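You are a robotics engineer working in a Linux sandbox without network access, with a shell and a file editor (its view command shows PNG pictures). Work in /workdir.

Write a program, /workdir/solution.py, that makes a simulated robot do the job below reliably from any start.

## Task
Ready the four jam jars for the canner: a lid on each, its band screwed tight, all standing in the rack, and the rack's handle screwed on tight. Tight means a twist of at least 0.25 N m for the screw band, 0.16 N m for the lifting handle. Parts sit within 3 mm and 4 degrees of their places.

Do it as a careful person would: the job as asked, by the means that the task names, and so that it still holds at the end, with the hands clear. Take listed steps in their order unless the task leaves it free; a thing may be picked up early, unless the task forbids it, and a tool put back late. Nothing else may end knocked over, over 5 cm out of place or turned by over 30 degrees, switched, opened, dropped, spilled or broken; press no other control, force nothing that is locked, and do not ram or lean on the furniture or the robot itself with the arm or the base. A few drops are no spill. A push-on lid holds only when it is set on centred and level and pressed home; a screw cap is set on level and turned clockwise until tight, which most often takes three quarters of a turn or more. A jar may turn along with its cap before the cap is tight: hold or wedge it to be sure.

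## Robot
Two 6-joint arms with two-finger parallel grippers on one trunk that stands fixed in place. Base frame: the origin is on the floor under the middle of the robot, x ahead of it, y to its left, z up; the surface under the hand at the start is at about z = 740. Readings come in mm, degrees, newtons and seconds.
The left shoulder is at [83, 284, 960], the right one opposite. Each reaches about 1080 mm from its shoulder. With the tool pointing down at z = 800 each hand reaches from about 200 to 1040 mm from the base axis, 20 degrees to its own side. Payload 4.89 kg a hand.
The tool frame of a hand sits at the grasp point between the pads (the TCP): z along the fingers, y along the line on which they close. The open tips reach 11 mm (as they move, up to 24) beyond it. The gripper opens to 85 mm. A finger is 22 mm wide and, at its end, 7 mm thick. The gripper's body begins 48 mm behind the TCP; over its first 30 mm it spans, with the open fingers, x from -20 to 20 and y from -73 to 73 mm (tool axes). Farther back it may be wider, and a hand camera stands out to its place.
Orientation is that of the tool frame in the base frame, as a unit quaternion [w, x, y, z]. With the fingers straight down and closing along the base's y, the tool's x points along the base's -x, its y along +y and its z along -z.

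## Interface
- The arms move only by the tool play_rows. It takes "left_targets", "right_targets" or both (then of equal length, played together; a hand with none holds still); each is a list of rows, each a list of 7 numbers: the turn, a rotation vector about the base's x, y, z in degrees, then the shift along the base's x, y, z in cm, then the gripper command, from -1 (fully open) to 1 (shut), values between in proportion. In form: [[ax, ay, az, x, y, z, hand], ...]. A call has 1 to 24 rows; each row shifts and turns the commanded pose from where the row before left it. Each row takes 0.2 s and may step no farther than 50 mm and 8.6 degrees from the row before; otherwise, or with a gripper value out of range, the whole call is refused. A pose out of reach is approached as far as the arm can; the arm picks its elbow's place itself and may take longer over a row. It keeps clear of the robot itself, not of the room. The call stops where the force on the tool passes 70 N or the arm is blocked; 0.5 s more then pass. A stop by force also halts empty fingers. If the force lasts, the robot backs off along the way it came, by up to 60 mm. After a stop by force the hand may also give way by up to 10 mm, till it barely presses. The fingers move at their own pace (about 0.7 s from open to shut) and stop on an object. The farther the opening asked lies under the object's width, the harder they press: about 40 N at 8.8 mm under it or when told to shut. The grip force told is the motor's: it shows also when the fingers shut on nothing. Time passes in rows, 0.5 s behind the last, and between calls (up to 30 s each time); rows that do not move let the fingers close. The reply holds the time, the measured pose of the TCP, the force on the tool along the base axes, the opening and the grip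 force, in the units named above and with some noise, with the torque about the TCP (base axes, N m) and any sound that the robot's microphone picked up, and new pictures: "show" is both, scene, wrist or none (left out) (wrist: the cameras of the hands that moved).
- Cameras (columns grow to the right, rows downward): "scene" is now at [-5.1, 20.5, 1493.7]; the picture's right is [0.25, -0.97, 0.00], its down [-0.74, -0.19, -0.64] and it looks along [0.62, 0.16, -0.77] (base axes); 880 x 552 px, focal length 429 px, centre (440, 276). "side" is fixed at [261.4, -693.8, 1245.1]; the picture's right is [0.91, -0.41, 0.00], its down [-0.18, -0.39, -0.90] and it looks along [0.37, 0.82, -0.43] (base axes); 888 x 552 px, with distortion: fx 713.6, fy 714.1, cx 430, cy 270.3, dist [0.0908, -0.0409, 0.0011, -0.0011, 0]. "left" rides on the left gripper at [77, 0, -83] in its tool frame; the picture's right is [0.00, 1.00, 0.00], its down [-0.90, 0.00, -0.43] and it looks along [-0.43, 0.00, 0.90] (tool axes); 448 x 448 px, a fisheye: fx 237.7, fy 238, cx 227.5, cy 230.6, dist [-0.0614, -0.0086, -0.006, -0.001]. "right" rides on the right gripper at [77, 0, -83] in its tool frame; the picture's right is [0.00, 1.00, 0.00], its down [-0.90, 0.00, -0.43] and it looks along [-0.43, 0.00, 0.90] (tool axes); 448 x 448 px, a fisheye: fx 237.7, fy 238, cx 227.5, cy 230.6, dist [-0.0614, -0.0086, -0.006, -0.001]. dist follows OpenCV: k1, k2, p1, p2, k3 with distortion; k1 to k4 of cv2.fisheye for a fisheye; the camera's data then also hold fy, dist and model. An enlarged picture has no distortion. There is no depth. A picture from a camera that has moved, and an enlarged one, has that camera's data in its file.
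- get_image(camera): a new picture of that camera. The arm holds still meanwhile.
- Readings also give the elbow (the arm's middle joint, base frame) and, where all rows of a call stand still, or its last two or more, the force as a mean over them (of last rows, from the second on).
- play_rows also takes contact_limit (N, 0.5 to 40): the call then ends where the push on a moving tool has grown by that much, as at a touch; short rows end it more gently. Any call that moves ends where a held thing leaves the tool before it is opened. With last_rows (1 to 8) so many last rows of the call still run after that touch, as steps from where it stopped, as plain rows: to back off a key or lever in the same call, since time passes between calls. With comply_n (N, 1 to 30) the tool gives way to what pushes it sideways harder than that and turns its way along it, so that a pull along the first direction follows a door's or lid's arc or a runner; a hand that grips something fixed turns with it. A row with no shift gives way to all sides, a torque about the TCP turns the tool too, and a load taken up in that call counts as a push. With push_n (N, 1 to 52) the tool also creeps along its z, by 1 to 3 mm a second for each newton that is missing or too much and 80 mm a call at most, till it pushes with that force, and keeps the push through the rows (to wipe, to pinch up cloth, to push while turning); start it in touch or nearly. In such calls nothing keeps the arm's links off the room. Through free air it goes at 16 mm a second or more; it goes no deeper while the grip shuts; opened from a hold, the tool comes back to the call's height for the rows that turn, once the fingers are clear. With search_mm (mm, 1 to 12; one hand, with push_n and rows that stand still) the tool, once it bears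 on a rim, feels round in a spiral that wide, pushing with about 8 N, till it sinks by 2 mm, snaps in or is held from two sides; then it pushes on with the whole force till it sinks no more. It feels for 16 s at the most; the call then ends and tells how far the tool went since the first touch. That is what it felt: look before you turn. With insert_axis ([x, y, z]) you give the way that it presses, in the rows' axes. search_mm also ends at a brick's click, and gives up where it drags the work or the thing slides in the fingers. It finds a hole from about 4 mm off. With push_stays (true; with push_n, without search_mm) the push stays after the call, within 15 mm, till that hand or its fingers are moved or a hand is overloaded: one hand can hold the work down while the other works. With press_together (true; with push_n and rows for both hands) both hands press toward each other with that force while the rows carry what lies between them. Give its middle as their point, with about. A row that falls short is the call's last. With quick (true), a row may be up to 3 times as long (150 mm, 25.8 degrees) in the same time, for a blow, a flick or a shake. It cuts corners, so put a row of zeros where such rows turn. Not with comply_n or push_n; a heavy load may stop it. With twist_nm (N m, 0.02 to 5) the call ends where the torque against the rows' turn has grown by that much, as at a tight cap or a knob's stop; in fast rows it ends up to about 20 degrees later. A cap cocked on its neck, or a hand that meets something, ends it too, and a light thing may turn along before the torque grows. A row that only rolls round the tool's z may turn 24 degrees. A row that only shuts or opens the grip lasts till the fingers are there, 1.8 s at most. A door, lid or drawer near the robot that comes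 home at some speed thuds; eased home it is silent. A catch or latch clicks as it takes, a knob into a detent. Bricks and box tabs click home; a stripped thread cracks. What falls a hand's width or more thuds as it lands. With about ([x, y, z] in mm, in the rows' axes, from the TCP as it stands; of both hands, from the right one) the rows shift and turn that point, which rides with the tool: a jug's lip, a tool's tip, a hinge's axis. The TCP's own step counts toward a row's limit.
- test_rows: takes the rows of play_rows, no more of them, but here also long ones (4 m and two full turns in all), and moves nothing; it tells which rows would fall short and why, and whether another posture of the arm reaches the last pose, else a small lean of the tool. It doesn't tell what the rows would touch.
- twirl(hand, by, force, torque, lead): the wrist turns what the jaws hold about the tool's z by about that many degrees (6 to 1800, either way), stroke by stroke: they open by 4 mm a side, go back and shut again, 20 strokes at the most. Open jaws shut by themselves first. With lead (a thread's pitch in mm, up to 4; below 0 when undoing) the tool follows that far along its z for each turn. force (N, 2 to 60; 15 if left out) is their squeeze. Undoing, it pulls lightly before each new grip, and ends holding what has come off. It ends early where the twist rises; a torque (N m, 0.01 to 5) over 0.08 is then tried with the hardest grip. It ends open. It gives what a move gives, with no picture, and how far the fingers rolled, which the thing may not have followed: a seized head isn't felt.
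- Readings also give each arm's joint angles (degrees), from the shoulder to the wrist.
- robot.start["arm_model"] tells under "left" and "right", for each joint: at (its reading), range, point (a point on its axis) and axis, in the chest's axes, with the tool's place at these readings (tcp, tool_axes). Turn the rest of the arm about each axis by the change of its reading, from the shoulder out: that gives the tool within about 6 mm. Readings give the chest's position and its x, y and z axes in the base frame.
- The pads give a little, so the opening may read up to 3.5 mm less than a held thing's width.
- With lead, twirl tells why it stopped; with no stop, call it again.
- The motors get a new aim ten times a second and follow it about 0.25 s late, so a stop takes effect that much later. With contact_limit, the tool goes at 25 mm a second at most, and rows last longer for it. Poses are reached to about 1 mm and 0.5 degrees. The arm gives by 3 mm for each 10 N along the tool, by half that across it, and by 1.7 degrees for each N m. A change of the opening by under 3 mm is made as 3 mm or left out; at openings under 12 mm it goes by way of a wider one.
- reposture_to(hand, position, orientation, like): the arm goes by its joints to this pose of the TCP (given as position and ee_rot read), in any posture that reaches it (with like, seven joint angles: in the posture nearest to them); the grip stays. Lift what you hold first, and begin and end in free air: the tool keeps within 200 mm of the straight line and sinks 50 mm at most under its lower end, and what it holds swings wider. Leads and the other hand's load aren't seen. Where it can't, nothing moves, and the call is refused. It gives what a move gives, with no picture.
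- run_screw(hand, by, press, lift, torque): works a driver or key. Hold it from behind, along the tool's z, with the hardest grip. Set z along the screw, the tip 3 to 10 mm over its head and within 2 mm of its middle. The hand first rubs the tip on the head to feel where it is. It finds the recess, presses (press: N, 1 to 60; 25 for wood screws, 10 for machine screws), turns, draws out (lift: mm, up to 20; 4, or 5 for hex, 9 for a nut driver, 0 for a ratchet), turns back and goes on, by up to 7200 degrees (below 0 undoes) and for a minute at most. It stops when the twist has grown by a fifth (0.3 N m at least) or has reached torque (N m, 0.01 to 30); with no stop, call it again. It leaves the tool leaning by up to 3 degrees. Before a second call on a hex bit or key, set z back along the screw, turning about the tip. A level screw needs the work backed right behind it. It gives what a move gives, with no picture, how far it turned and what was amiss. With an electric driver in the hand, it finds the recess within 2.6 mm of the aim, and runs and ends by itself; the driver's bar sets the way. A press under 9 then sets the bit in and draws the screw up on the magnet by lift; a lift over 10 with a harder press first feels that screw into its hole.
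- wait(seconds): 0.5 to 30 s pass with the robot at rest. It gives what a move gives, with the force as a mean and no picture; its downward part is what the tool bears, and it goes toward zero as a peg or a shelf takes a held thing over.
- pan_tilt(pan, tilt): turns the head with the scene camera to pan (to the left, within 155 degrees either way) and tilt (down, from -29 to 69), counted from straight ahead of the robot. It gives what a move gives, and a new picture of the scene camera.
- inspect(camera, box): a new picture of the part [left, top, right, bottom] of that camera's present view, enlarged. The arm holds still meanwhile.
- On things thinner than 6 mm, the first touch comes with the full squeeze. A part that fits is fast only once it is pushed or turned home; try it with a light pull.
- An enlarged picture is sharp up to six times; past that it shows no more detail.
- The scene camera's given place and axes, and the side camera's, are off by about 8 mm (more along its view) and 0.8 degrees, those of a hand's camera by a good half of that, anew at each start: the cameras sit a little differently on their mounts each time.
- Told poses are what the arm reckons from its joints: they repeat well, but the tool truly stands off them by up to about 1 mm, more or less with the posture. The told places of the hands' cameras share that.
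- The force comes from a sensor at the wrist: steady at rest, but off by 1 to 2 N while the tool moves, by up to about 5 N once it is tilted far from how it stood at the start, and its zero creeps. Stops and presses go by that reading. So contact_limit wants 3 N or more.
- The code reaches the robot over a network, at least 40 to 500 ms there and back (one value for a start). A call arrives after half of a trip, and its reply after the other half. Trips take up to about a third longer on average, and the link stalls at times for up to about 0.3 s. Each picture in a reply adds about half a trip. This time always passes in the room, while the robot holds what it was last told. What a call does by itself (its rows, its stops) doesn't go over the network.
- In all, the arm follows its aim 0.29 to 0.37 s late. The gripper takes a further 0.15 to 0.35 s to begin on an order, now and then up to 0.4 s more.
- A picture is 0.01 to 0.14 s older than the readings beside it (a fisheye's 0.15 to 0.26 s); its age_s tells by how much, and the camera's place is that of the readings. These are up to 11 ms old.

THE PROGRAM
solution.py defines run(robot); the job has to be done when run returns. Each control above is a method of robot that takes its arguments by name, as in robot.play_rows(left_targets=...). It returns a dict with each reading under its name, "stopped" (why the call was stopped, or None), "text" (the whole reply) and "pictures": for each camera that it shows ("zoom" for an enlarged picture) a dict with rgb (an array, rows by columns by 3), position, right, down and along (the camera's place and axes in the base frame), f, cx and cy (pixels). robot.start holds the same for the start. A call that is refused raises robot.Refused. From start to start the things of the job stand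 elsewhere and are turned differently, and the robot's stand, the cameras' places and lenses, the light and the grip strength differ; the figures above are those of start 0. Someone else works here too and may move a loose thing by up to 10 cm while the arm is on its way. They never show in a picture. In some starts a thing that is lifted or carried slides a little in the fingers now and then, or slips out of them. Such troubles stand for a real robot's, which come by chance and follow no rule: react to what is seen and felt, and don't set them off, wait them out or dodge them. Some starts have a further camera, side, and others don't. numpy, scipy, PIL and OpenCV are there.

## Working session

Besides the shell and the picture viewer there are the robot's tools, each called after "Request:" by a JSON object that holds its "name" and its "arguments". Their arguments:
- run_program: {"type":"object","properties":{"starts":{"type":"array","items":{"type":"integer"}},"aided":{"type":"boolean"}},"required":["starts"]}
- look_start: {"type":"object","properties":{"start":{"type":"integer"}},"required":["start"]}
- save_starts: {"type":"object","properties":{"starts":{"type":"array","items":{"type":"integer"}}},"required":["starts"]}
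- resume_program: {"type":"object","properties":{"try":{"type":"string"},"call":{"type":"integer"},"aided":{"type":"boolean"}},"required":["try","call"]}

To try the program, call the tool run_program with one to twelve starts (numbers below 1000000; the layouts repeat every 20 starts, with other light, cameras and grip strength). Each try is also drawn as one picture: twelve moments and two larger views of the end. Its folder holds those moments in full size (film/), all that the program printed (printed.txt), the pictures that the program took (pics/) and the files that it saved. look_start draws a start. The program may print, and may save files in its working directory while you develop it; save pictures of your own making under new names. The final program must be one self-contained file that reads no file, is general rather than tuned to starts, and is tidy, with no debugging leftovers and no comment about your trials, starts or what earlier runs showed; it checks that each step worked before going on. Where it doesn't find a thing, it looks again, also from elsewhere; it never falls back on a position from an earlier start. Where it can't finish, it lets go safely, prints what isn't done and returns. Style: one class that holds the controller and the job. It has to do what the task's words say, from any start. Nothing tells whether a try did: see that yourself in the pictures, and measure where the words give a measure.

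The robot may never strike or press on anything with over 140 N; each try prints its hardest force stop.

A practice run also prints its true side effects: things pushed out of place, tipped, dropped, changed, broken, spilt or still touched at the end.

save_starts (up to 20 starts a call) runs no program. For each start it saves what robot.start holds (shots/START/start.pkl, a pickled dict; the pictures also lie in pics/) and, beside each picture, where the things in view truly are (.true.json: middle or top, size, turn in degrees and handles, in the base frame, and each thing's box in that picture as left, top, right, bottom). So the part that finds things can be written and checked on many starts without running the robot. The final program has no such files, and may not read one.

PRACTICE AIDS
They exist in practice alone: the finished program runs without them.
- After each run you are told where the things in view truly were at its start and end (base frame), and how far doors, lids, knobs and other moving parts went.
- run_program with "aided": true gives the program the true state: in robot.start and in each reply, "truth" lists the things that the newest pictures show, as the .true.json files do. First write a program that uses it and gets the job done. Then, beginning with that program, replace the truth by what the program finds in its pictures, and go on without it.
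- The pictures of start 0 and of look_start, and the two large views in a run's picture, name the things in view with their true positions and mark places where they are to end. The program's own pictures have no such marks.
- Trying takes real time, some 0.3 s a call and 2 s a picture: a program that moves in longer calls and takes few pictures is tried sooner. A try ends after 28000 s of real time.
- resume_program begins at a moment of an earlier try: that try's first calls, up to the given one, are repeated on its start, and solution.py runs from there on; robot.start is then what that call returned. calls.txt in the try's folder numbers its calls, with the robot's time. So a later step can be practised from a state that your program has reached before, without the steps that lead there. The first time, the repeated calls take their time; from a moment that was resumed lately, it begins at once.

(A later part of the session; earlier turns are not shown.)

```bash
cd /workdir; sed -n 560,1010p solution.py
```

```text
    """A map's values under these points."""
    cells = np.clip(np.round((points[..., :2] - ROOM[0]) / CELL).astype(int), 0, np.array(plane.shape) - 1)
    return plane[cells[..., 0], cells[..., 1]]


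def ring_mean(plane, inner, outer):
    """The mean of a map over a ring about each cell."""
    steps = np.arange(-int(outer / CELL), int(outer / CELL) + 1) * CELL
    radius = np.hypot(*np.meshgrid(steps, steps))
    kernel = ((radius >= inner) & (radius <= outer)).astype(np.float32)
    return cv2.filter2D(plane.astype(np.float32), -1, kernel / kernel.sum(), borderType=cv2.BORDER_REPLICATE)


def peaks(score, least, spacing):
    """The cells at which the score is highest within the spacing, best first."""
    top = (score >= ndimage.maximum_filter(score, 2 * int(spacing / CELL) + 1)) & (score > least)
    return sorted(zip(*np.nonzero(top)), key=lambda cell: -score[cell])


def rectangles(plane, size, rim, yaws, least):
    """Rectangles that are brighter in a map than what lies round them: cell, yaw and score of each."""
    steps = np.arange(-1, 1.001, 1 / int(0.75 * max(size) / CELL + 5)) * int(0.75 * max(size) / CELL + 5) * CELL
    offsets = np.stack(np.meshgrid(steps, steps, indexing="ij"), -1)
    scores = []
    for yaw in yaws:
        depth = np.min(np.array(size) / 2 - np.abs(offsets @ turn(UP * yaw)[:2, :2]), -1)
        inside, outside = ((depth > 0) & (depth < rim)), ((depth < 0) & (depth > -16))
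        kernel = inside / inside.sum() - outside / outside.sum()
        scores.append(cv2.filter2D(plane.astype(np.float32), -1, kernel, borderType=cv2.BORDER_REPLICATE))
    best, which = np.max(scores, 0), np.argmax(scores, 0)
    return [(cell, yaws[which[cell]], best[cell]) for cell in peaks(best, least, 0.7 * min(size))]


def best_views(views, point, radius, count):
    """What is round a point, from the nearest of the views that show most of it."""
    worth = [sees(view, point, radius) ** 2 * pixels_per_mm(view, point) for view in views]
    return [cropped(views[i], point, 170) for i in np.argsort(worth)[::-1][:count] if worth[i] > 0.3 * max(worth)]


def sightings(kind, views):
    """Places where the views' colours hint at a thing of this kind, best first."""
    def share(colour, height):
        return vote(views, colour, grid(TABLE + height))

    if kind == "rack":
        found = rectangles(share("grey", 8), (2 * RACK_HALF,) * 2, 60, np.arange(0, 90, 5), 0.35)
        return [pose(kind, grid()[cell], heading(yaw), score) for cell, yaw, score in found]
    if kind in JARS:
        red = share("red", 40) if kind == "jar" else np.maximum(share("red", 28), share("white", 86))
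        layers = {40: ring_mean(red, 0, 24) - 1.2 * ring_mean(red, 52, 64)}
    elif kind == "band":
        golds = {height: share("gold", height + 5) for height in (17, 86)}
        layers = {height: ring_mean(gold, 19, 29) - 0.3 * ring_mean(gold, 0, 10) - ring_mean(gold, 38, 48)
                  for height, gold in golds.items()}
    elif kind == "lid":
        layers = {height - 5: ring_mean(share("white", height), 0, 20) - ring_mean(share("grey", height), 30, 40)
                  for height in (14, 31, 88)}
    else:
        darks = {height: share("dark", height) for height in (24, 110)}
        layers = {height: ring_mean(dark, 0, 12) - ring_mean(dark, 24, 34) for height, dark in darks.items()}
    found = [pose(kind, grid(TABLE + height)[cell], UP, score[cell])
             for height, score in layers.items() for cell in peaks(score, 0.17, 24)]
    return sorted(found, key=lambda thing: -thing.score)


def lids_on_posts(views):
    """Roughly where the lids lie on their posts, for cameras that are not calibrated yet."""
    hints = [hint for hint in sightings("lid", views) if 20 < hint.centre[2] - TABLE < 40]
    return [hint for hint in hints[:4] if hint.score > max(0.4, 0.85 * hints[0].score)]


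def attitudes(hint, propped):
    """The ways in which a thing that was sighted might stand, lean or lie; a handle high up needs a prop to lean."""
    kind, high = hint.kind, hint.centre[2] > TABLE + 60
    tilts = dict(jar=(0, 17, 35, 60, 90, 180), closed=(0, 17, 35, 60, 90, 180), band=(0, 15, 45, 90, 150, 180),
                 lid=(0, 30, 60, 150, 180),
                 handle=(75, 88, 100, 112) if not high else (0, 25, 45, 65, 85) if propped else (0,)).get(kind, (0,))
    guesses = []
    for tilt in tilts:
        count = int(1 + (36 if kind == "handle" else 18) * np.sin(np.radians(tilt)) + 4 * (0 < tilt < 180))
        for azimuth in np.arange(count) * 360 / count:
            axis = np.sin(np.radians(tilt)) * heading(azimuth) + np.cos(np.radians(tilt)) * UP
            centre = hint.centre + axis * {"lid": 0, "band": 0, "handle": -51}.get(kind, 5)
            if kind not in ("lid", "handle") and not high:
                centre[2] = TABLE + BOARD / 2 + lowest(kind, axis)
            guesses.append(pose(kind, centre, axis))
    return guesses


def recognise(hint, views, as_it_is=0, propped=False):
    """The pose that best explains a sighting."""
    views = best_views(views, hint.centre, 90 if hint.kind == "rack" else 40, 5)
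    if not views:
        return pose(hint.kind, hint.centre, hint.axis)
    if hint.kind == "rack":
        return search(hint, views, SLIDE_AND_TURN, 5)
    if as_it_is:
        return search(hint, views, any_way(hint), as_it_is)
    guesses = attitudes(hint, propped)
    shifts = np.random.default_rng(0).normal(0, 5, (12, 3)) * [1, 1, 0.6]
    for guess in guesses:
        scores = likeness(guess.kind, guess.centre + shifts, guess.axis + 0 * shifts, views, 3.0)
        guess.centre, guess.score = guess.centre + shifts[np.argmax(scores)], scores.max()
    chosen = []
    for guess in sorted(guesses, key=lambda thing: -thing.score):
        if len(chosen) < 3 and all(angle_between(guess.axis, other.axis) > 30 for other in chosen):
            chosen.append(guess)
    if not any(guess is guesses[0] for guess in chosen):
        chosen.append(guesses[0])
    fits = [search(guess, views, any_way(guess), 5) for guess in chosen]
    return max(fits, key=lambda fit: fit.score - 0.15 * (fit.axis[2] < -0.7))


def flipped(thing, views):
    """The best pose of a thing with its top and its bottom exchanged."""
    return locate(recognise(pose(thing.kind, thing.centre, -thing.axis), views, as_it_is=6), views)


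def identify(views, room, wanted, known):
    """The wanted numbers of things of each kind; what still stands where it was known keeps its kind."""
    found, inland = [], ndimage.distance_transform_edt(room.table) * CELL

    def taken(thing, others):
        hosts = {"rack": (), "lid": JARS[1:], "band": JARS[2:]}.get(thing.kind, JARS)
        return any(distance_to(other, thing.centre) < 4 for other in others if other.kind in (thing.kind, *hosts))

    def doubt(thing):
        """What speaks against a place: the table's edge, or a near look that found nothing there."""
        missed = sum(other.kind == thing.kind and level_distance(other.centre, thing.centre) < 20
                     for other in room.disproved)
        return 0.25 * (look_up(inland, thing.centre) < 30) + 0.3 * missed

    def lead(thing):
        """How much better a find is than it has to be; one that is sunk in the table or lacks its gold loses."""
        bottom = thing.centre[2] - (0 if thing.kind == "rack" else lowest(thing.kind, thing.axis))
        sunk = ramp(look_up(room.floor, thing.centre) - bottom, 10, 18)
        top = thing.centre + 47 * thing.axis + 23.5 * circle(thing.axis)
        bare = thing.kind in ("banded", "closed") and vote(views, "gold", top).mean() < 0.1
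        return thing.score - LEAST_SCORE[thing.kind] - 0.5 * (sunk + bare)

    def accept(options):
        for option in sorted(options, key=lambda thing: doubt(thing) - lead(thing) - LEAST_SCORE[thing.kind]
                             - 0.2 * thing.confirmed):
            count = sum(other.kind == option.kind for other in found)
            if count < wanted[option.kind] and lead(option) + 0.2 * option.confirmed > 0 and not taken(option, found):
                option.weak = lead(option) - doubt(option) < 0.15
                found.append(option)

    again = [recognise(thing, views, as_it_is=3) for thing in known]
    for now, then in zip(again, known):
        now.stayed = np.linalg.norm(now.centre - then.centre) < 12
        now.confirmed = now.stayed and then.confirmed
    accept(now for now in again if now.stayed and lead(now) - doubt(now) > 0.3)
    for kind, count in wanted.items():
        count -= sum(thing.kind == kind for thing in found)
        options = [thing for thing in again if thing.kind == kind]
        hints = [hint for hint in sightings(kind, views) if look_up(room.table, hint.centre)] if count else []
        tries = count + 5
        for hint in sorted(hints, key=lambda thing: 0.25 * (look_up(inland, thing.centre) < 30) - thing.score):
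            if tries and not taken(hint, found + [option for option in options if option.score > 1.1]):
                propped = any(jar.kind == "closed" and level_distance(jar.centre, hint.centre) < 110 for jar in found)
                options.append(recognise(hint, views, propped=propped))
                tries -= 1
        accept(options)
    return found


def map_room(views):
    """Where the table is bare, and how high the boards, the walls and the standing card are."""
    cells = grid()
    wood = vote(views, "wood", cells)
    labels, _ = ndimage.label(ndimage.distance_transform_edt(ring_mean(wood, 0, 6) > 0.6) * CELL > 20)
    core = labels == 1 + np.argmax(np.bincount(labels.ravel())[1:])
    grown = ndimage.distance_transform_edt(~np.pad(core, 40)) * CELL < 150
    table = ndimage.distance_transform_edt(grown)[40:-40, 40:-40] * CELL > 130
    # The floor is of wood too; the table's front edge is where most of it begins.
    table[:int(np.percentile(np.argmax(table, 0)[table.any(0)], 60))] = False
    height = np.where(table, TABLE, 0.0)
    pale = vote(views, "pale", cells + BOARD * UP)
    pale = np.where(wood > 0.6, pale, np.median(pale[core]) + 0.15)
    bare = table & (wood > 0.6)
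    for cell, yaw, _ in rectangles(pale, (320, 345), 16, np.arange(0, 180, 3), 0.1)[:2]:
        depth = np.min([160, 172.5] - np.abs((cells - cells[cell])[..., :2] @ turn(UP * yaw)[:2, :2]), -1)
        height[depth > 0] = TABLE + BOARD
        bare &= np.abs(depth) > 3
    # What is not table and has table before it, seen from the robot, is a wall or a leaning card.
    grey = vote(views, "grey", cells) > 0.4
    behind = ~table & (np.cumsum(table, 0) > 0)
    beside = ~table & ~table.any(0) & (grey.sum(0) > 25)
    back = np.percentile([len(column) - np.argmax(column[::-1]) for column in table.T if column.any()], 75)
    depth = np.cumsum(behind, 0) * CELL
    height = np.where(behind, TABLE + 1.5 * depth, height)
    height[behind & (np.arange(len(cells)) > back)[:, None] | beside] = 2000
    coarse = ndimage.maximum_filter(height, 3)[::3, ::3]
    levels = TABLE + 3 * CELL * np.arange(70)
    space = ndimage.distance_transform_edt((coarse[..., None] < levels) | (coarse[..., None] <= TABLE + BOARD))
    return Record(table=table, bare=bare, floor=ndimage.maximum_filter(np.clip(height, TABLE, TABLE + BOARD), 3),
                  space=((space - 0.5) * 3 * CELL).astype(np.float32), failed=[], disproved=[])


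# ---------------------------------------------------------------- the arms and the space round them

LINK = 56.0                         # radius of the balls that cover an arm


def shoulder(hand):
    return np.array([60.0, 420.0 * SIDE[hand], 960.0])


def posture(hand, tool):
    """For poses of the tool: the wrist's roll, the least angle to a joint's limit, and points along the arm."""
    side, base, x, z = SIDE[hand], shoulder(hand), tool.axes[..., 0], tool.axes[..., 2]
    wrist = tool.place - 242 * z
    swing = np.degrees(np.arctan2(wrist[..., 1] - base[1], wrist[..., 0] - base[0])
                       + side * np.arcsin(134 / np.maximum(level_distance(wrist, base), 135)))
    ahead, inward = heading(swing), heading(swing - 90 * side)
    link = side * unit(np.cross(inward, z))
    knuckle = wrist - 100 * link
    out, up = dot(knuckle - base, ahead), knuckle[..., 2] - base[2]
    fold = np.arccos(np.clip((out ** 2 + up ** 2 - 425 ** 2 - 392 ** 2) / (2 * 425 * 392), -1, 1))
    lift = np.arctan2(out, up) - np.arctan2(392 * np.sin(fold), 425 + 392 * np.cos(fold))
    elbow = base + 425 * (np.sin(lift)[..., None] * ahead + np.cos(lift)[..., None] * UP)
    fold, lift = np.degrees(fold), np.degrees(lift)
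    pitch = (lift + fold + 166 - np.degrees(np.arctan2(dot(link, ahead), link[..., 2]))) % 360 - 76
    bend = angle_between(z, inward)
    roll = side * np.degrees(np.arctan2(dot(np.cross(link, x), z), -dot(link, x)))
    margin = np.min([fold - 12, 150 - fold, lift + 85, 102 - lift, pitch + 56, 263 - pitch,
                     bend - 12, 168 - bend, 170 - np.abs(roll)], 0)
    end = knuckle - 127 * inward
    points = [elbow + share * (end - elbow) for share in np.linspace(1, 0, 8)]
    points += [elbow + 134 * inward + share * (base - elbow) for share in (0, 0.2, 0.4)]
    points += [end - 38 * UP, (end + knuckle) / 2, knuckle, (knuckle + wrist) / 2, wrist - 10 * z, wrist + 35 * z]
    root = [base + 134 * inward + share * (elbow - base) for share in (0, 0.25)]
    return Record(roll=roll, margin=margin, points=np.stack(points, -2), root=root)


def hull(*widths):
    """Points that cover the hand at these openings, each with the room that it wants: rows of x, y, z, room."""
    boxes = gripper_boxes(max(widths))
    parts = [(box, 9, 0) for box in boxes[[0, 3]]] + [(box, 13, 0) for box in boxes[[1, 4]]]
    parts += [(box, 9, 0) for box in gripper_boxes(min(widths))[[0, 3]]]
    parts += [(box, 20, 4) for box in boxes[[2, 5, 6, 8, 9, 10]]]
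    rows = [[*point, room] for box, spacing, room in parts for point in box_points(box, spacing)]
    return np.array(rows + [[0, 0, z, 43] for z in (-115, -140, -165)])


def beyond(*excess):
    """The distance to a box from how far a point lies beyond its faces; below zero inside."""
    return np.linalg.norm(np.maximum(excess, 0), axis=0) + np.minimum(np.max(excess, 0), 0)


def distance_to(thing, points):
    offset = points - thing.centre
    if thing.kind == "rack":
        x, y, z = np.moveaxis(np.abs(offset @ np.array([thing.axis, np.cross(UP, thing.axis), UP]).T), -1, 0)
        return np.min([beyond(x - RACK_HALF, y - RACK_HALF, z - RACK_PLATE), beyond(np.hypot(x, y) - 12, z - 21),
                       beyond(np.abs(np.hypot(x - RING_OFFSET, y - RING_OFFSET) - 31.5) - 2, z - RING_TOP),
                       beyond(np.hypot(x, y) - 4, z - RING_TOP)], 0)
    height = offset @ thing.axis
    radial = np.linalg.norm(offset - height[..., None] * thing.axis, axis=-1)
    solids = SHAPES[thing.kind].solids + [(24.5, 33, 41)] * (thing.kind == "jar")
    return np.min([beyond(radial - radius, low - height, height - high) for radius, low, high in solids], 0)


def clearance(hand, tools, points, room, things, other):
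    """For a row of tool poses, how far the hull's points and the arm keep from everything (-50 out of reach)."""
    arm = posture(hand, tools)
    result, reached = np.full(len(tools.place), -50.0), arm.margin > -4
    if not reached.any():
        return result
    links = arm.points[reached]
    wants = np.concatenate([points[:, 3], np.full(links.shape[1], LINK)])
    body = tools.place[reached, None] + points[:, :3] @ tools.axes[reached].transpose(0, 2, 1)
    body = np.concatenate([body, links], 1)
    cells = (body - [*ROOM[0], TABLE]) / (3 * CELL)
    gap = ndimage.map_coordinates(room.space, np.moveaxis(cells, -1, 0), order=1, mode="nearest").astype(float)
    for thing in things:
        near = level_distance(body, thing.centre) < (220 if thing.kind == "rack" else 160)
        near &= body[..., 2] < thing.centre[2] + 170
        gap[near] = np.minimum(gap[near], distance_to(thing, body[near]))
    # The robot's trunk, the other hand and its arm.
    gap = np.minimum(gap, beyond(body[..., 0] - 150, np.abs(body[..., 1]) - 300, body[..., 2] - 935))
    near = np.linalg.norm(body - other.place, axis=-1) < 330
    local = (body[near] - other.place) @ other.axes
    for low, high in gripper_boxes(72):
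        gap[near] = np.minimum(gap[near], beyond(*np.maximum(low - local, local - high).T))
    other_arm = posture(OTHER[hand], other)
    for balls, berth in ((other_arm.points, 25 + 0.75 * wants), (other_arm.root, 35)):
        for ball in balls:
            gap = np.minimum(gap, np.linalg.norm(body - ball, axis=-1) - LINK - berth)
    # The table and the hand's own forearm are known well, so that a little room there counts for more.
    over, front = body[..., 2] - look_up(room.floor, body), len(points) - 3
    for ball in np.moveaxis(links[:, :5], 1, 0):
        over[:, :front] = np.minimum(over[:, :front], np.linalg.norm(body[:, :front] - ball[:, None], axis=-1) - 42)
    result[reached] = np.minimum(gap - wants, 3 * (over - wants)).min(1)
    return result


def blend(start, goal, step, long_way=False):
    """The poses from one to another, a row apart; what is upright in the hand at both ends stays so."""
    change = goal.axes @ start.axes.T
    yaw = wrap(2 * np.degrees(np.arctan2(*Rotation.from_matrix(change).as_quat()[2:])))
    tilt = turn_vector(turn(-yaw * UP) @ change)
    yaw -= 360 * np.sign(yaw) * long_way
    count = int(1 + max(np.linalg.norm(goal.place - start.place) / step, np.hypot(yaw, np.linalg.norm(tilt)) / 8.2))
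    shares = np.arange(1, count + 1)[:, None] / count
    return frame(start.place + shares * (goal.place - start.place),
                 turn(shares * yaw * UP) @ turn(shares * tilt) @ start.axes)


def joined(*paths):
    return frame(np.concatenate([path.place.reshape(-1, 3) for path in paths]),
                 np.concatenate([path.axes.reshape(-1, 3, 3) for path in paths]))


def one_of(tools, index):
    return frame(tools.place[index], tools.axes[index])


def routes(hand, start, goal):
    """Ways from one pose to another, the lowest and straightest first."""
    upright = [frame(end.place, align(end.axes[:, 2], -UP) @ end.axes) for end in (start, goal)]
    for pull, straighten in ((0, False), (0, True), (70, False), (70, True)):
        for height in (0, 840, 870, 900, 935, 965, 1000, 1050):
            if 0 < height < min(start.place[2], goal.place[2]) + 10:
                continue
            ends = []
            for end in upright if straighten else (start, goal):
                inward = unit((shoulder(hand) + [400, 0, 0] - end.place) * [1, 1, 0])
                ends.append(shifted(end, max(height - end.place[2], 0) * UP + pull * inward))
            for long_way in (False, True):
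                legs = [(start, ends[0], 25, False), (*ends, 40, long_way), (ends[1], goal, 14, False)]
                yield joined(start, *(blend(*leg) for leg in legs if np.abs(leg[0].place - leg[1].place).max() > 0.1
                                      or np.abs(leg[0].axes - leg[1].axes).max() > 0.002))


# ---------------------------------------------------------------- ways to take hold of things

# A grip closes on this width at a height on the thing's axis, with the fingertips that much deeper.
# The tool leans away from the axis by one of the leans, and comes in along its z from a way back.
def grip_kind(width, height, depth, back, leans, shut=0):
    return Record(width=width, height=height, depth=depth, back=back, leans=np.array(leans, float), shut=shut)


HOLD = grip_kind(56, 6, 7, 60, (81, 72))
GRIPS = {
    "jar": [grip_kind(56, 8, 12, 62, (0, 15, -15, 30, -30, 45, -45, 60, 70, -70, 90, -90, 110, -110, 125, -125))],
    "lidded": [grip_kind(56, 8, 12, 66, (0, 15, 30, 45, 60))],
    "banded": [HOLD],
    "closed": [grip_kind(57, 37, 6, 28, (0, 12, -12, 25, -25)), grip_kind(56, 0, 10, 62, (60, 70, 90, -90, 110, -110))],
    "lid": [grip_kind(48.6, 3, 4, 16, (0, 8, -8, 16, -16), shut=41),
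            grip_kind(48.6, 3, 4, 20, (25, -25, 35, -35, 45, -45), shut=41),
            grip_kind(48.6, 1, 2.5, 16, (180, 168, 192, 155, 205, 142, 218), shut=41)],
    "band": [grip_kind(57, 2, depth, 24, (0, 10, -10, 20, -20, 32, -32)) for depth in (7, 3)]
            + [grip_kind(57, 0, 0.5, 38, (45, -45)), grip_kind(57, -2, 6, 24, (180, 165, 195, 148, 212))],
    "handle": [grip_kind(32, 52, 10, 30, (0,))] + [grip_kind(10, height, 6, 34, (45, 55, 65, 90, -90))
                                                    for height in (10, -12, 24)],
}
ROLLS = np.arange(0, 360, 15)
LIFT = 40.0                         # how far a thing is raised straight up once it is held


def grasps(thing, grip, leans, rolls):
    """The poses of the tool in this grip, for each lean and each roll about the thing's axis."""
    lean, roll = (a.reshape(-1, 1) for a in np.meshgrid(np.radians(leans), np.radians(rolls), indexing="ij"))
    first, second = across(thing.axis)
    radial = np.cos(roll) * first + np.sin(roll) * second
    z = np.sin(lean) * radial - np.cos(lean) * thing.axis
    x = np.cos(lean) * radial + np.sin(lean) * thing.axis
    place = thing.centre + grip.height * thing.axis + (grip.depth - tip_reach(grip.width)) * z
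    return frame(place, np.stack([x, np.cross(z, x), z], -1))


def parking(hand):
    return frame([390, 400 * SIDE[hand], 1010], DOWN)


def rate(hand, thing, grip, room, things):
    """The grasps of a thing and their worth, by lean and roll; below zero they can't be made."""
    tools = grasps(thing, grip, grip.leans, ROLLS)
    z, points = tools.axes[..., 2], hull(grip.width, grip.width + 14)
    margin = np.min([posture(hand, shifted(tools, step)).margin for step in (0, -grip.back * z, LIFT * UP)], 0)
    gap = np.where((margin > 0) & (z[:, 2] < -0.15), 15.0, -50.0)
    idle = shifted(parking(OTHER[hand]), [20, 25 * SIDE[hand], 0])
    for share in (0, 0.5, 1):
        good = gap > 0
        gap[good] = np.minimum(gap[good], clearance(hand, one_of(shifted(tools, -share * grip.back * z), good), points,
                                                    room, things, idle))
    eye = tools.place + tools.axes @ [77, 0, -190]
    sight = thing.centre + np.linspace(0.1, 0.5, 7)[:, None, None] * (eye - thing.centre)
    sight = np.min([distance_to(other, sight).min(0) for other in things if other.kind != "rack"] + [35 + 0 * gap], 0)
    worth = (20 + gap + 0.2 * np.minimum(margin, 20) + 0.1 * sight + 6 * -z[:, 2]
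             - 14 * np.abs(tools.axes[:, 2, 1]) - 0.03 * np.repeat(np.abs(grip.leans), len(ROLLS)))
    # Grasps like one that went wrong are worth less, and the same one is given up at the third time.
    repeats = 0
    for failed in room.failed:
        agreement, near = (tools.axes * failed.axes).sum(1), level_distance(tools.place, failed.place) < 25
        worth = np.where(near & (np.abs(agreement[:, 1]) > 0.8), 0.7 * worth, worth)
        repeats = repeats + (near & (agreement.min(1) > 0.9))
    return tools, np.where((gap > 1.5) & (repeats < 3), worth, -100).reshape(len(grip.leans), -1)


def widest_sweep(hand, thing, grip, room, things, other):
    """The pose from which the hand can turn a thing farthest clockwise, and how far."""
    tools = grasps(thing, grip, [0], np.arange(720, 0, -5))
    free = clearance(hand, one_of(tools, slice(72)), hull(grip.width, grip.width + 12), room, things, other) > 2.5
    runs, count = ndimage.label(np.tile(free, 2) & (posture(hand, tools).margin > 0))
    if not count:
        return None, 0
    run = np.nonzero(runs == 1 + np.argmax(np.bincount(runs)[1:]))[0]
    return one_of(tools, run[0]), 5 * (min(len(run), 60) - 1)


def plan_hold(jar, room, things):
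    """How one hand can hold a standing jar from the side while the other turns its band."""
    options = []
    for hand in HANDS:
        tools, worth = rate(hand, jar, HOLD, room, things)
        for index in np.nonzero((worth.ravel() > 0) & (tools.axes[:, 1, 2] * SIDE[hand] < -0.6))[0]:
            tool = one_of(tools, index)
            _, sweep = widest_sweep(OTHER[hand], pose("band", jar.centre + (BAND_REST - 3) * UP), GRIPS["band"][0],
                                    room, things, tool)
            ease = min(posture(hand, shifted(tool, -125 * tool.axes[:, 2])).margin, 10)
            if sweep >= 70:
                options.append(Record(hand=hand, tool=tool, worth=worth.ravel()[index] + 0.05 * sweep + 0.3 * ease))
    return max(options, key=lambda option: option.worth, default=None)


def free_spots(room, things):
    """Bare places on the table that both hands reach, the roomiest first and well apart."""
    cells = grid()
    space = np.minimum(ndimage.distance_transform_edt(room.table) * CELL + 40,
                       ndimage.distance_transform_edt(room.bare) * CELL + 70)
    space[(space < 105) | (np.abs(cells[..., 1]) > 300)] = 0
    for thing in things:
        space = np.minimum(space, level_distance(cells, thing.centre) - 80 * (thing.kind == "rack"))
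    for hand in HANDS:
        space[posture(hand, frame(cells + 110 * UP, down(0))).margin < 8] = 0
    score = np.where(space > 80, np.minimum(space, 150) - 0.05 * (cells[..., 0] + np.abs(cells[..., 1])), 0)
    spots = []
    while score.max() > 0 and len(spots) < 14:
        spots.append(cells[np.unravel_index(np.argmax(score), score.shape)])
        score[level_distance(cells, spots[-1]) < 50] = 0
    return spots


# ---------------------------------------------------------------- the controller and the job

SURVEYS = [{"left": [(540, 430, 1030), (760, 470, 1080)], "right": [(540, -170, 1030), (760, -130, 1080)]},
           {"left": [(400, 330, 1000), (660, 200, 1020)], "right": [(400, -130, 1000), (640, -400, 1020)]}]
LEAST_MATCH = dict(rack=0.6, closed=0.6, banded=0.6, lidded=0.55, jar=0.65, lid=0.9, band=0.8, handle=0.5)
```

```bash
cd /workdir; sed -n 1010,1400p solution.py
```

```text
LEAST_MATCH = dict(rack=0.6, closed=0.6, banded=0.6, lidded=0.55, jar=0.65, lid=0.9, band=0.8, handle=0.5)
THREADS = {"band": Record(pitch=4.0, depth=6.0, push=10, snug=0.13, tight=0.48),
           "handle": Record(pitch=1.25, depth=3.5, push=8, snug=0.09, tight=0.32)}
NAMES = dict(rack="rack", closed="closed jar", banded="jar with a loose band", lidded="jar with a lid", jar="jar",
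             lid="lid", band="band", handle="handle")
FAULTS = dict(jar="a jar has no lid", lidded="a jar has no band", banded="a band is not tight")


class Canner:
    """Drives the two arms through the job. A step that goes wrong raises RuntimeError."""

    def __init__(self, robot):
        self.robot = robot
        self.readings = dict(robot.start)
        self.opening = dict.fromkeys(HANDS, 85.0)
        self.load = dict.fromkeys(HANDS)
        self.fix = dict.fromkeys(HANDS, np.zeros(6))
        self.wood = dict.fromkeys(HANDS)
        self.room = Record(floor=np.full((1, 1), TABLE + BOARD), space=np.full((1, 1, 1), 999.0), failed=[])
        self.calibrated = self.handle_tight = False
        self.wanted = dict(rack=1, closed=0, banded=0, lidded=0, jar=4, lid=4, band=4, handle=1)
        self.things, self.posts, self.aims = [], [], {}
        self.station = None

    # ------------------------------------------------------------ moving

    def call(self, control, **arguments):
        reply = getattr(self.robot, control)(**arguments)
        self.readings.update(reply)
        return reply

    def tool(self, hand, readings=None):
        readings = readings or self.readings
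        w, x, y, z = readings[hand + "_ee_rot"]
        return frame(readings[hand + "_position"], Rotation.from_quat([x, y, z, w]).as_matrix())

    def width(self, hand):
        return self.readings[hand + "_grip_width"]

    def play(self, hand, moves, **options):
        """Play moves of a turn and a shift each. True if a limit among the options ended them."""
        fingers = 1 - 2 * self.opening[hand] / 85
        rows = [[*map(float, move[:3]), *(float(mm) / 10 for mm in move[3:]), fingers] for move in moves]
        for first in range(0, len(rows), 24):
            stopped = self.call("play_rows", **{hand + "_targets": rows[first:first + 24]}, **options)["stopped"]
            load = self.load[hand]
            if load and self.width(hand) < load.grip.width - 5:
                self.load[hand] = None
                raise RuntimeError(f"the {NAMES[load.kind]} slipped out of the {hand} hand")
            if stopped and not ("contact_limit" in options or "twist_nm" in options):
                raise RuntimeError(stopped)
            if stopped:
                return True
        return False

    def follow(self, hand, path, rest=0, **options):
        turns = Rotation.from_matrix(path.axes[1:] @ path.axes[:-1].transpose(0, 2, 1)).as_rotvec(degrees=True)
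        moves = np.hstack([turns, np.diff(path.place, axis=0)])
        return self.play(hand, np.vstack([moves, np.zeros((rest, 6))]), **options)

    def line(self, hand, goal, step, **options):
        start = self.tool(hand)
        return self.follow(hand, joined(start, blend(start, goal, step)), **options)

    def settle(self, hand, goal):
        """Take out what is left between the tool and its goal, in free air."""
        for _ in range(2):
            tool = self.tool(hand)
            if (np.linalg.norm(goal.place - tool.place) > 0.45
                    or np.linalg.norm(turn_vector(goal.axes @ tool.axes.T)) > 0.35):
                self.line(hand, goal, 8)

    def roll(self, hand, angle):
        """Turn the tool on the spot, counterclockwise as seen from above."""
        count = int(1 + abs(angle) / 22)
        move = [*(-self.tool(hand).axes[:, 2] * angle / count), 0, 0, 0]
        self.play(hand, [move] * count + [np.zeros(6)] * 2)

    def grip(self, hand, opening):
        self.opening[hand] = min(opening, 85.0)
        self.play(hand, np.zeros((1, 6)))

    def obstacles(self, *without):
        return [thing for thing in self.things + self.posts if not any(thing is other for other in without)]

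    def gaps(self, hand, tools):
        """The clearance of the hand, its load and its arm at these poses."""
        load = self.load[hand]
        points = hull(self.width(hand)) if load else hull(self.width(hand), self.opening[hand])
        if load:
            points = np.vstack([np.pad(np.vstack(rims(load)), ((0, 0), (0, 1)), constant_values=3), points])
        return clearance(hand, tools, points, self.room, self.obstacles(), self.tool(OTHER[hand]))

    def route(self, hand, goal):
        """The first way to a pose that keeps well clear of everything, or None."""
        best, best_slack = None, -12
        for path in routes(hand, self.tool(hand), goal):
            arm = posture(hand, path)
            if arm.margin.min() < -4 or np.abs(np.diff(arm.roll, prepend=arm.roll[0])).max() > 45:
                continue
            gaps = self.gaps(hand, path)
            run = np.cumsum(np.linalg.norm(np.diff(path.place, axis=0, prepend=path.place[:1]), axis=1))
            need = np.minimum(22, np.minimum(gaps[0] + 0.3 * np.maximum(run - 50, 0),
                                             gaps[-1] + 0.3 * np.maximum(run[-1] - run - 50, 0)))
            slack = (gaps - need).min() if gaps.min() > min(2, gaps[0] - 1, gaps[-1] - 1) else -99
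            if slack > best_slack:
                best, best_slack = path, slack
            if slack > -1.5:
                break
        return best

    def sidestep(self, hand):
        """Edge away on the level from what is nearest, if that gains room."""
        tool, steps = self.tool(hand), 12 * heading(np.arange(0, 360, 30))
        gaps = np.array([self.gaps(hand, shifted(tool, count * steps)) for count in range(4)])
        gain = np.where(gaps.min(0) > gaps[0] - 1, gaps[3] - gaps[0], 0)
        if gain.max() > 3:
            self.line(hand, shifted(tool, 3 * steps[np.argmax(gain)]), 9)

    def travel(self, hand, goal):
        path = self.route(hand, goal)
        if path is None:
            self.sidestep(hand)
            path = self.route(hand, goal)
        if path is None:
            raise RuntimeError(f"the {hand} hand has no free way")
        if len(path.place) > 1:
            self.follow(hand, path, rest=2)
        if np.linalg.norm(self.tool(hand).place - goal.place) > 6:
            raise RuntimeError(f"the {hand} hand fell short")

    def hover(self, hand, tool):
        """Go to this pose, or to the nearest one above or beside it that is free."""
        inward = unit((shoulder(hand) - tool.place) * [1, 1, 0])
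        asides = [pull * inward for pull in (0, 25, 50, 90, 140, -30, -70)] + list(75 * heading([0, 90, 180, 270]))
        steps = np.array([aside + lift * UP for aside in asides for lift in (0, 30, 70, 130)])
        tools = shifted(tool, steps[np.argsort(np.linalg.norm(steps, axis=1))])
        gaps = np.where(posture(hand, tools).margin > 0, self.gaps(hand, tools), -50)
        if gaps.max() < 2:
            raise RuntimeError(f"the {hand} hand has no room to look")
        self.travel(hand, one_of(tools, np.argmax(gaps > min(12, gaps.max() - 1))))

    def park(self, hand):
        """Move a hand out of the way; the other one goes first if it stands in the way."""
        if np.linalg.norm(self.tool(hand).place - parking(hand).place) > 10:
            if self.route(hand, parking(hand)) is None:
                self.travel(OTHER[hand], parking(OTHER[hand]))
            self.travel(hand, parking(hand))

    # ------------------------------------------------------------ looking

    def all(self, *kinds):
        return [thing for thing in self.things if thing.kind in kinds]

    def carried(self, hand):
        """The pose of the hand's load in the base frame."""
        tool, load = self.tool(hand), self.load[hand]
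        return pose(load.kind, tool.place + tool.axes @ load.centre, tool.axes @ load.axis)

    def picture(self, hand):
        picture = self.call("get_image", camera=hand)["pictures"][hand]
        return make_view(picture, hand, self.tool(hand), self.width(hand), self.fix[hand])

    def zoom(self, hand, thing, behind=(), grow=14):
        """An enlarged picture of a thing; where it lies behind the other things given is left out."""
        then, now = self.tool(hand, self.robot.start), self.tool(hand)
        lens = camera(self.robot.start["pictures"][hand], then, self.fix[hand])
        if thing.kind == "rack":
            points = thing.centre + 1.45 * RACK_HALF * heading(np.arange(0, 360, 20))
        else:
            points = np.vstack(rims(thing, grow))
        pixels = project(lens, then.place + (points - now.place) @ now.axes @ then.axes.T)
        middle, half = (pixels.max(0) + pixels.min(0)) / 2, np.ptp(pixels, axis=0).max() / 2
        box = np.clip([middle - half, middle + half], 0, lens.size).astype(int)
        if np.diff(box, axis=0).min() < 30:
            raise RuntimeError(f"the {NAMES[thing.kind]} is out of sight")
        picture = self.call("inspect", camera=hand, box=box.ravel().tolist())["pictures"]["zoom"]
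        return make_view(picture, hand, self.tool(hand), self.width(hand), self.fix[hand], self.wood[hand],
                         [points for other in behind for points in rims(other, 2)])

    def look(self, hand, thing):
        """Bring a thing's pose up to date from where the hand stands; one not known to be level takes two views."""
        behind = [self.carried(hand)] if self.load[hand] else []
        if thing.kind == "rack":
            behind += [other for other in self.all(*JARS, "handle") if level_distance(other.centre, thing.centre) < 130]
        hard = self.on_stud(thing) if thing.kind == "handle" else thing.kind == "lid" and tilt_of(thing) > 15
        least = LEAST_MATCH[thing.kind] * (0.65 if hard else 1)
        views = [self.zoom(hand, thing, behind)]
        found = locate(thing, views)
        if np.linalg.norm(found.centre - thing.centre) > 6 or found.score < least:
            found = best_of(found, locate(recognise(thing, views, as_it_is=9), views))
        if max(tilt_of(found), tilt_of(thing)) > 0.1 and not self.load[hand]:
            tool = self.tool(hand)
            asides = shifted(tool, np.outer([50, -50], tool.axes[:, 1]))
            gaps = self.gaps(hand, asides)
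            if gaps.max() > 12:
                self.travel(hand, one_of(asides, np.argmax(gaps)))
                views.append(self.zoom(hand, found))
                found = best_of(locate(found, views), locate(thing, views))
        if thing.kind in ("jar", "lid", "band") and found.score < 1.3:
            other_way = flipped(found, views)
            found = other_way if other_way.score > found.score + 0.05 else found
        thing.confirmed = found.score >= least
        if not thing.confirmed:
            self.room.disproved.append(pose(thing.kind, thing.centre))
            raise RuntimeError(f"the {NAMES[thing.kind]} is not where it was")
        thing.centre, thing.axis = found.centre, found.axis

    def examine(self, thing):
        """Take a near look at a thing from above."""
        hand = min(HANDS, key=lambda hand: level_distance(thing.centre, shoulder(hand)))
        outward = np.degrees(np.arctan2(*(thing.centre - shoulder(hand))[1::-1]))
        self.park(OTHER[hand])
        self.opening[hand] = 85.0
        self.hover(hand, frame(thing.centre + 150 * UP - 30 * heading(outward), down(outward)))
        self.look(hand, thing)

    def fit_load(self, hand, view, guess, spread):
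        """The pose of the load in the tool's frame, as the view shows it near a guess."""
        tool, load = self.tool(hand), self.load[hand]
        x, y, z = tool.axes.T
        guess = pose(load.kind, tool.place + tool.axes @ guess.centre, tool.axes @ guess.axis)
        swing = y * (0.6 if load.kind == "handle" else 1.5)
        pivot = load.grip.height * guess.axis
        ways = np.array([[*x, 0, 0, 0], [*y * 0.3, 0, 0, 0], [*z, 0, 0, 0],
                         [*np.cross(pivot, np.radians(swing)), *swing]])
        found = search(guess, [view], ways, spread, 0.5)
        fit = snap(found, [view], ways, (1.5, 1.0, 0.7)) if spread > 1 else found
        return pose(load.kind, (fit.centre - tool.place) @ tool.axes, fit.axis @ tool.axes, found.score)

    def look_at_load(self, hand):
        """See whether the load has slid or swung between the fingers since it was taken."""
        load, view = self.load[hand], self.zoom(hand, self.carried(hand))
        stayed = self.fit_load(hand, view, load.seen, 0.5)
        if stayed.score < 0.8 * load.seen.score:
            seen = best_of(*(self.fit_load(hand, view, load.seen, spread) for spread in (2, 4)))
            if seen.score > max(0.75 * load.seen.score, 1.25 * stayed.score):
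                load.centre = load.centre + (seen.centre - load.seen.centre) * [1, 0, 1]
                load.axis, load.seen = align(load.seen.axis, seen.axis) @ load.axis, seen

    def turn_and_look(self, hand, place, take):
        """What the function takes at three rolls of the hand over a place."""
        outward = np.degrees(np.arctan2(*(place - shoulder(hand))[1::-1])) + 10 * SIDE[hand]
        way = 1 if posture(hand, self.tool(hand)).roll * SIDE[hand] < 0 else -1
        self.hover(hand, frame(place, down(outward - 115 * way)))
        taken = [take()]
        for _ in range(2):
            self.roll(hand, 115 * way)
            taken.append(take())
        return taken

    def calibrate(self, hand, views):
        """Find how a hand's camera truly sits on its mount by rolling it over the lids."""
        lids = lids_on_posts(views)
        if not lids:
            raise RuntimeError("no lid is in sight")
        self.park(OTHER[hand])
        nearest = min(lids, key=lambda lid: level_distance(lid.centre, shoulder(hand)))
        wide, close = zip(*self.turn_and_look(hand, nearest.centre + 225 * UP,
                                              lambda: (self.picture(hand), self.zoom(hand, nearest, grow=24))))
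        close += tuple(self.turn_and_look(hand, nearest.centre + 140 * UP, lambda: self.zoom(hand, nearest, grow=24)))
        groups = [lid_edges(nearest, close)] + [lid_edges(lid, wide) for lid in lids]
        if len(groups[0].edges) < 4:
            raise RuntimeError("the lid is not where it was")
        self.fix[hand] = calibrate(groups)

    def take_stock(self):
        """Look over the whole table and find every thing of the job."""
        views, known = [], self.things
        for survey in SURVEYS:
            for hand in HANDS:
                self.park(OTHER[hand])
                self.opening[hand] = 85.0
                for place in survey[hand]:
                    views += self.turn_and_look(hand, np.array(place, float), lambda: self.picture(hand))
                self.wood[hand] = np.median([view.wood for view in views if view.hand == hand], 0)
            if not self.calibrated:
                self.room = map_room(views)
                for hand in ("right", "left"):
                    self.calibrate(hand, views)
                for view in views:
                    mount(view, self.fix[view.hand])
                self.room, self.calibrated = map_room(views), True
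            self.things = identify(views, self.room, self.wanted, known)
            if not self.missing() and not any(thing.weak for thing in self.things):
                break
        for whole, parts in (("banded", ("lidded", "band")), ("lidded", ("jar", "lid"))):
            if whole in self.missing():
                self.recount([whole], parts)
                self.things = identify(views, self.room, self.wanted, self.things)
        self.posts = self.posts or [pose("post", [*lid.centre[:2], TABLE + 26]) for lid in self.all("lid")
                                    if 20 < lid.centre[2] - TABLE < 40]

    def missing(self):
        return [kind for kind, count in self.wanted.items() if len(self.all(kind)) < count]

    def recount(self, old, new):
        for kind in old:
            self.wanted[kind] -= 1
        for kind in new:
            self.wanted[kind] += 1

    # ------------------------------------------------------------ picking and placing

    def plan(self, thing, goals, support=None, hands=HANDS):
        """The best hand and grasp with which the thing can be picked up and put on one of the goals."""
        plans, others = [], self.obstacles(thing, support)
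        for hand in hands:
            now, far = self.tool(hand), level_distance(thing.centre, shoulder(hand))
            far += 2000 * (level_distance(thing.centre, parking(OTHER[hand]).place) < 200)
            for rank, grip in enumerate(GRIPS[thing.kind][:1 if support and support.kind == "rack" else None]):
                tools, worth = rate(hand, thing, grip, self.room, others)
                if worth.max() < 0:
                    continue
                worth -= 0.012 * np.abs(posture(hand, tools).roll - posture(hand, now).roll).reshape(worth.shape)
                puts = np.max([rate(hand, goal, grip, self.room, others)[1] for goal in goals], (0, 2))
                total = np.where((worth > 0) & (puts[:, None] > 0), worth + 0.5 * puts[:, None], -1)
                index = np.argmax(total)
                if total.max() > 0:
                    plans.append(Record(thing=thing, hand=hand, grip=grip, lean=grip.leans[index // len(ROLLS)],
                                        tool=one_of(tools, index), worth=total.max() - 9 * min(rank, 1) - 0.004 * far))
        return max(plans, key=lambda plan: plan.worth, default=None)

    def close_on(self, hand, grip, tool):
        """Feel the way in with open fingers and shut them on a thing of the grip's width."""
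        self.opening[hand] = grip.width + 14
        before = shifted(tool, -grip.back * tool.axes[:, 2])
        self.travel(hand, before)
        self.settle(hand, before)
        if self.line(hand, tool, 5, contact_limit=6) and np.linalg.norm(self.tool(hand).place - tool.place) > 2:
            raise RuntimeError(f"the {hand} hand met something on its way in")
        self.settle(hand, tool)
        self.shut(hand, grip)

    def shut(self, hand, grip):
        self.grip(hand, grip.shut)
        if not -3.5 < self.width(hand) - grip.width < 2.5:
            raise RuntimeError(f"the {hand} hand closed to {self.width(hand)} mm, not {grip.width}")

    def back_out(self, hand, grip):
        """Open the fingers and draw them out from round the thing."""
        self.load[hand] = None
        self.grip(hand, grip.width + 12)
        tool = self.tool(hand)
        self.line(hand, shifted(tool, -grip.back * tool.axes[:, 2]), 14)

    def view_point(self, hand, grip, tool):
        self.aims[hand] = tool
        self.hover(hand, shifted(tool, -(grip.back + 65) * tool.axes[:, 2]))

    def take(self, hand, thing, grip, lean, tool):
        """Close the hand on a thing, which then is its load."""
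        self.close_on(hand, grip, tool)
        tool = self.tool(hand)
        self.things = [other for other in self.things if other is not thing]
        load = pose(thing.kind, (thing.centre - tool.place) @ tool.axes * [1, 0, 1], thing.axis @ tool.axes * [1, 0, 1])
        load.grip, load.stood, load.stuck = Record(**{**vars(grip), "leans": np.array([lean])}), thing.axis, False
        self.load[hand] = load
        load.seen = self.fit_load(hand, self.zoom(hand, self.carried(hand)), load, 1.2)

    def fetch(self, things, goals, support=None):
        """Pick up one of the things so that it can go on a goal; the hand that has it, or None."""
        plans = [self.plan(thing, goals, support) for thing in things]
        plan = max(filter(None, plans), key=lambda plan: plan.worth, default=None)
        if not plan:
            return None
        hand, thing = plan.hand, plan.thing
        self.park(OTHER[hand])
        self.opening[hand] = 85.0
        for _ in range(3):
            self.view_point(hand, plan.grip, plan.tool)
            self.look(hand, thing)
            seen_from, plan = plan.tool, self.plan(thing, goals, support, [hand])
            if not plan:
                return None
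            if (np.linalg.norm(plan.tool.place - seen_from.place) < 15
                    and np.linalg.norm(turn_vector(plan.tool.axes @ seen_from.axes.T)) < 50):
                break
        self.take(hand, thing, plan.grip, plan.lean, plan.tool)
        self.line(hand, shifted(self.tool(hand), LIFT * UP), 9)
        return hand

    def aim(self, hand, goals, support=None):
        """The goal that the load can best be put on, and the tool's pose there."""
        for drop in (0, 4, 12):
            options = []
            for goal in goals:
                raised = pose(goal.kind, goal.centre + drop * UP, goal.axis)
                tools, worth = rate(hand, raised, self.load[hand].grip, self.room, self.obstacles(support))
                worth = worth[0] - 0.012 * np.abs(posture(hand, tools).roll - posture(hand, self.tool(hand)).roll)
                if worth.max() > 0:
```

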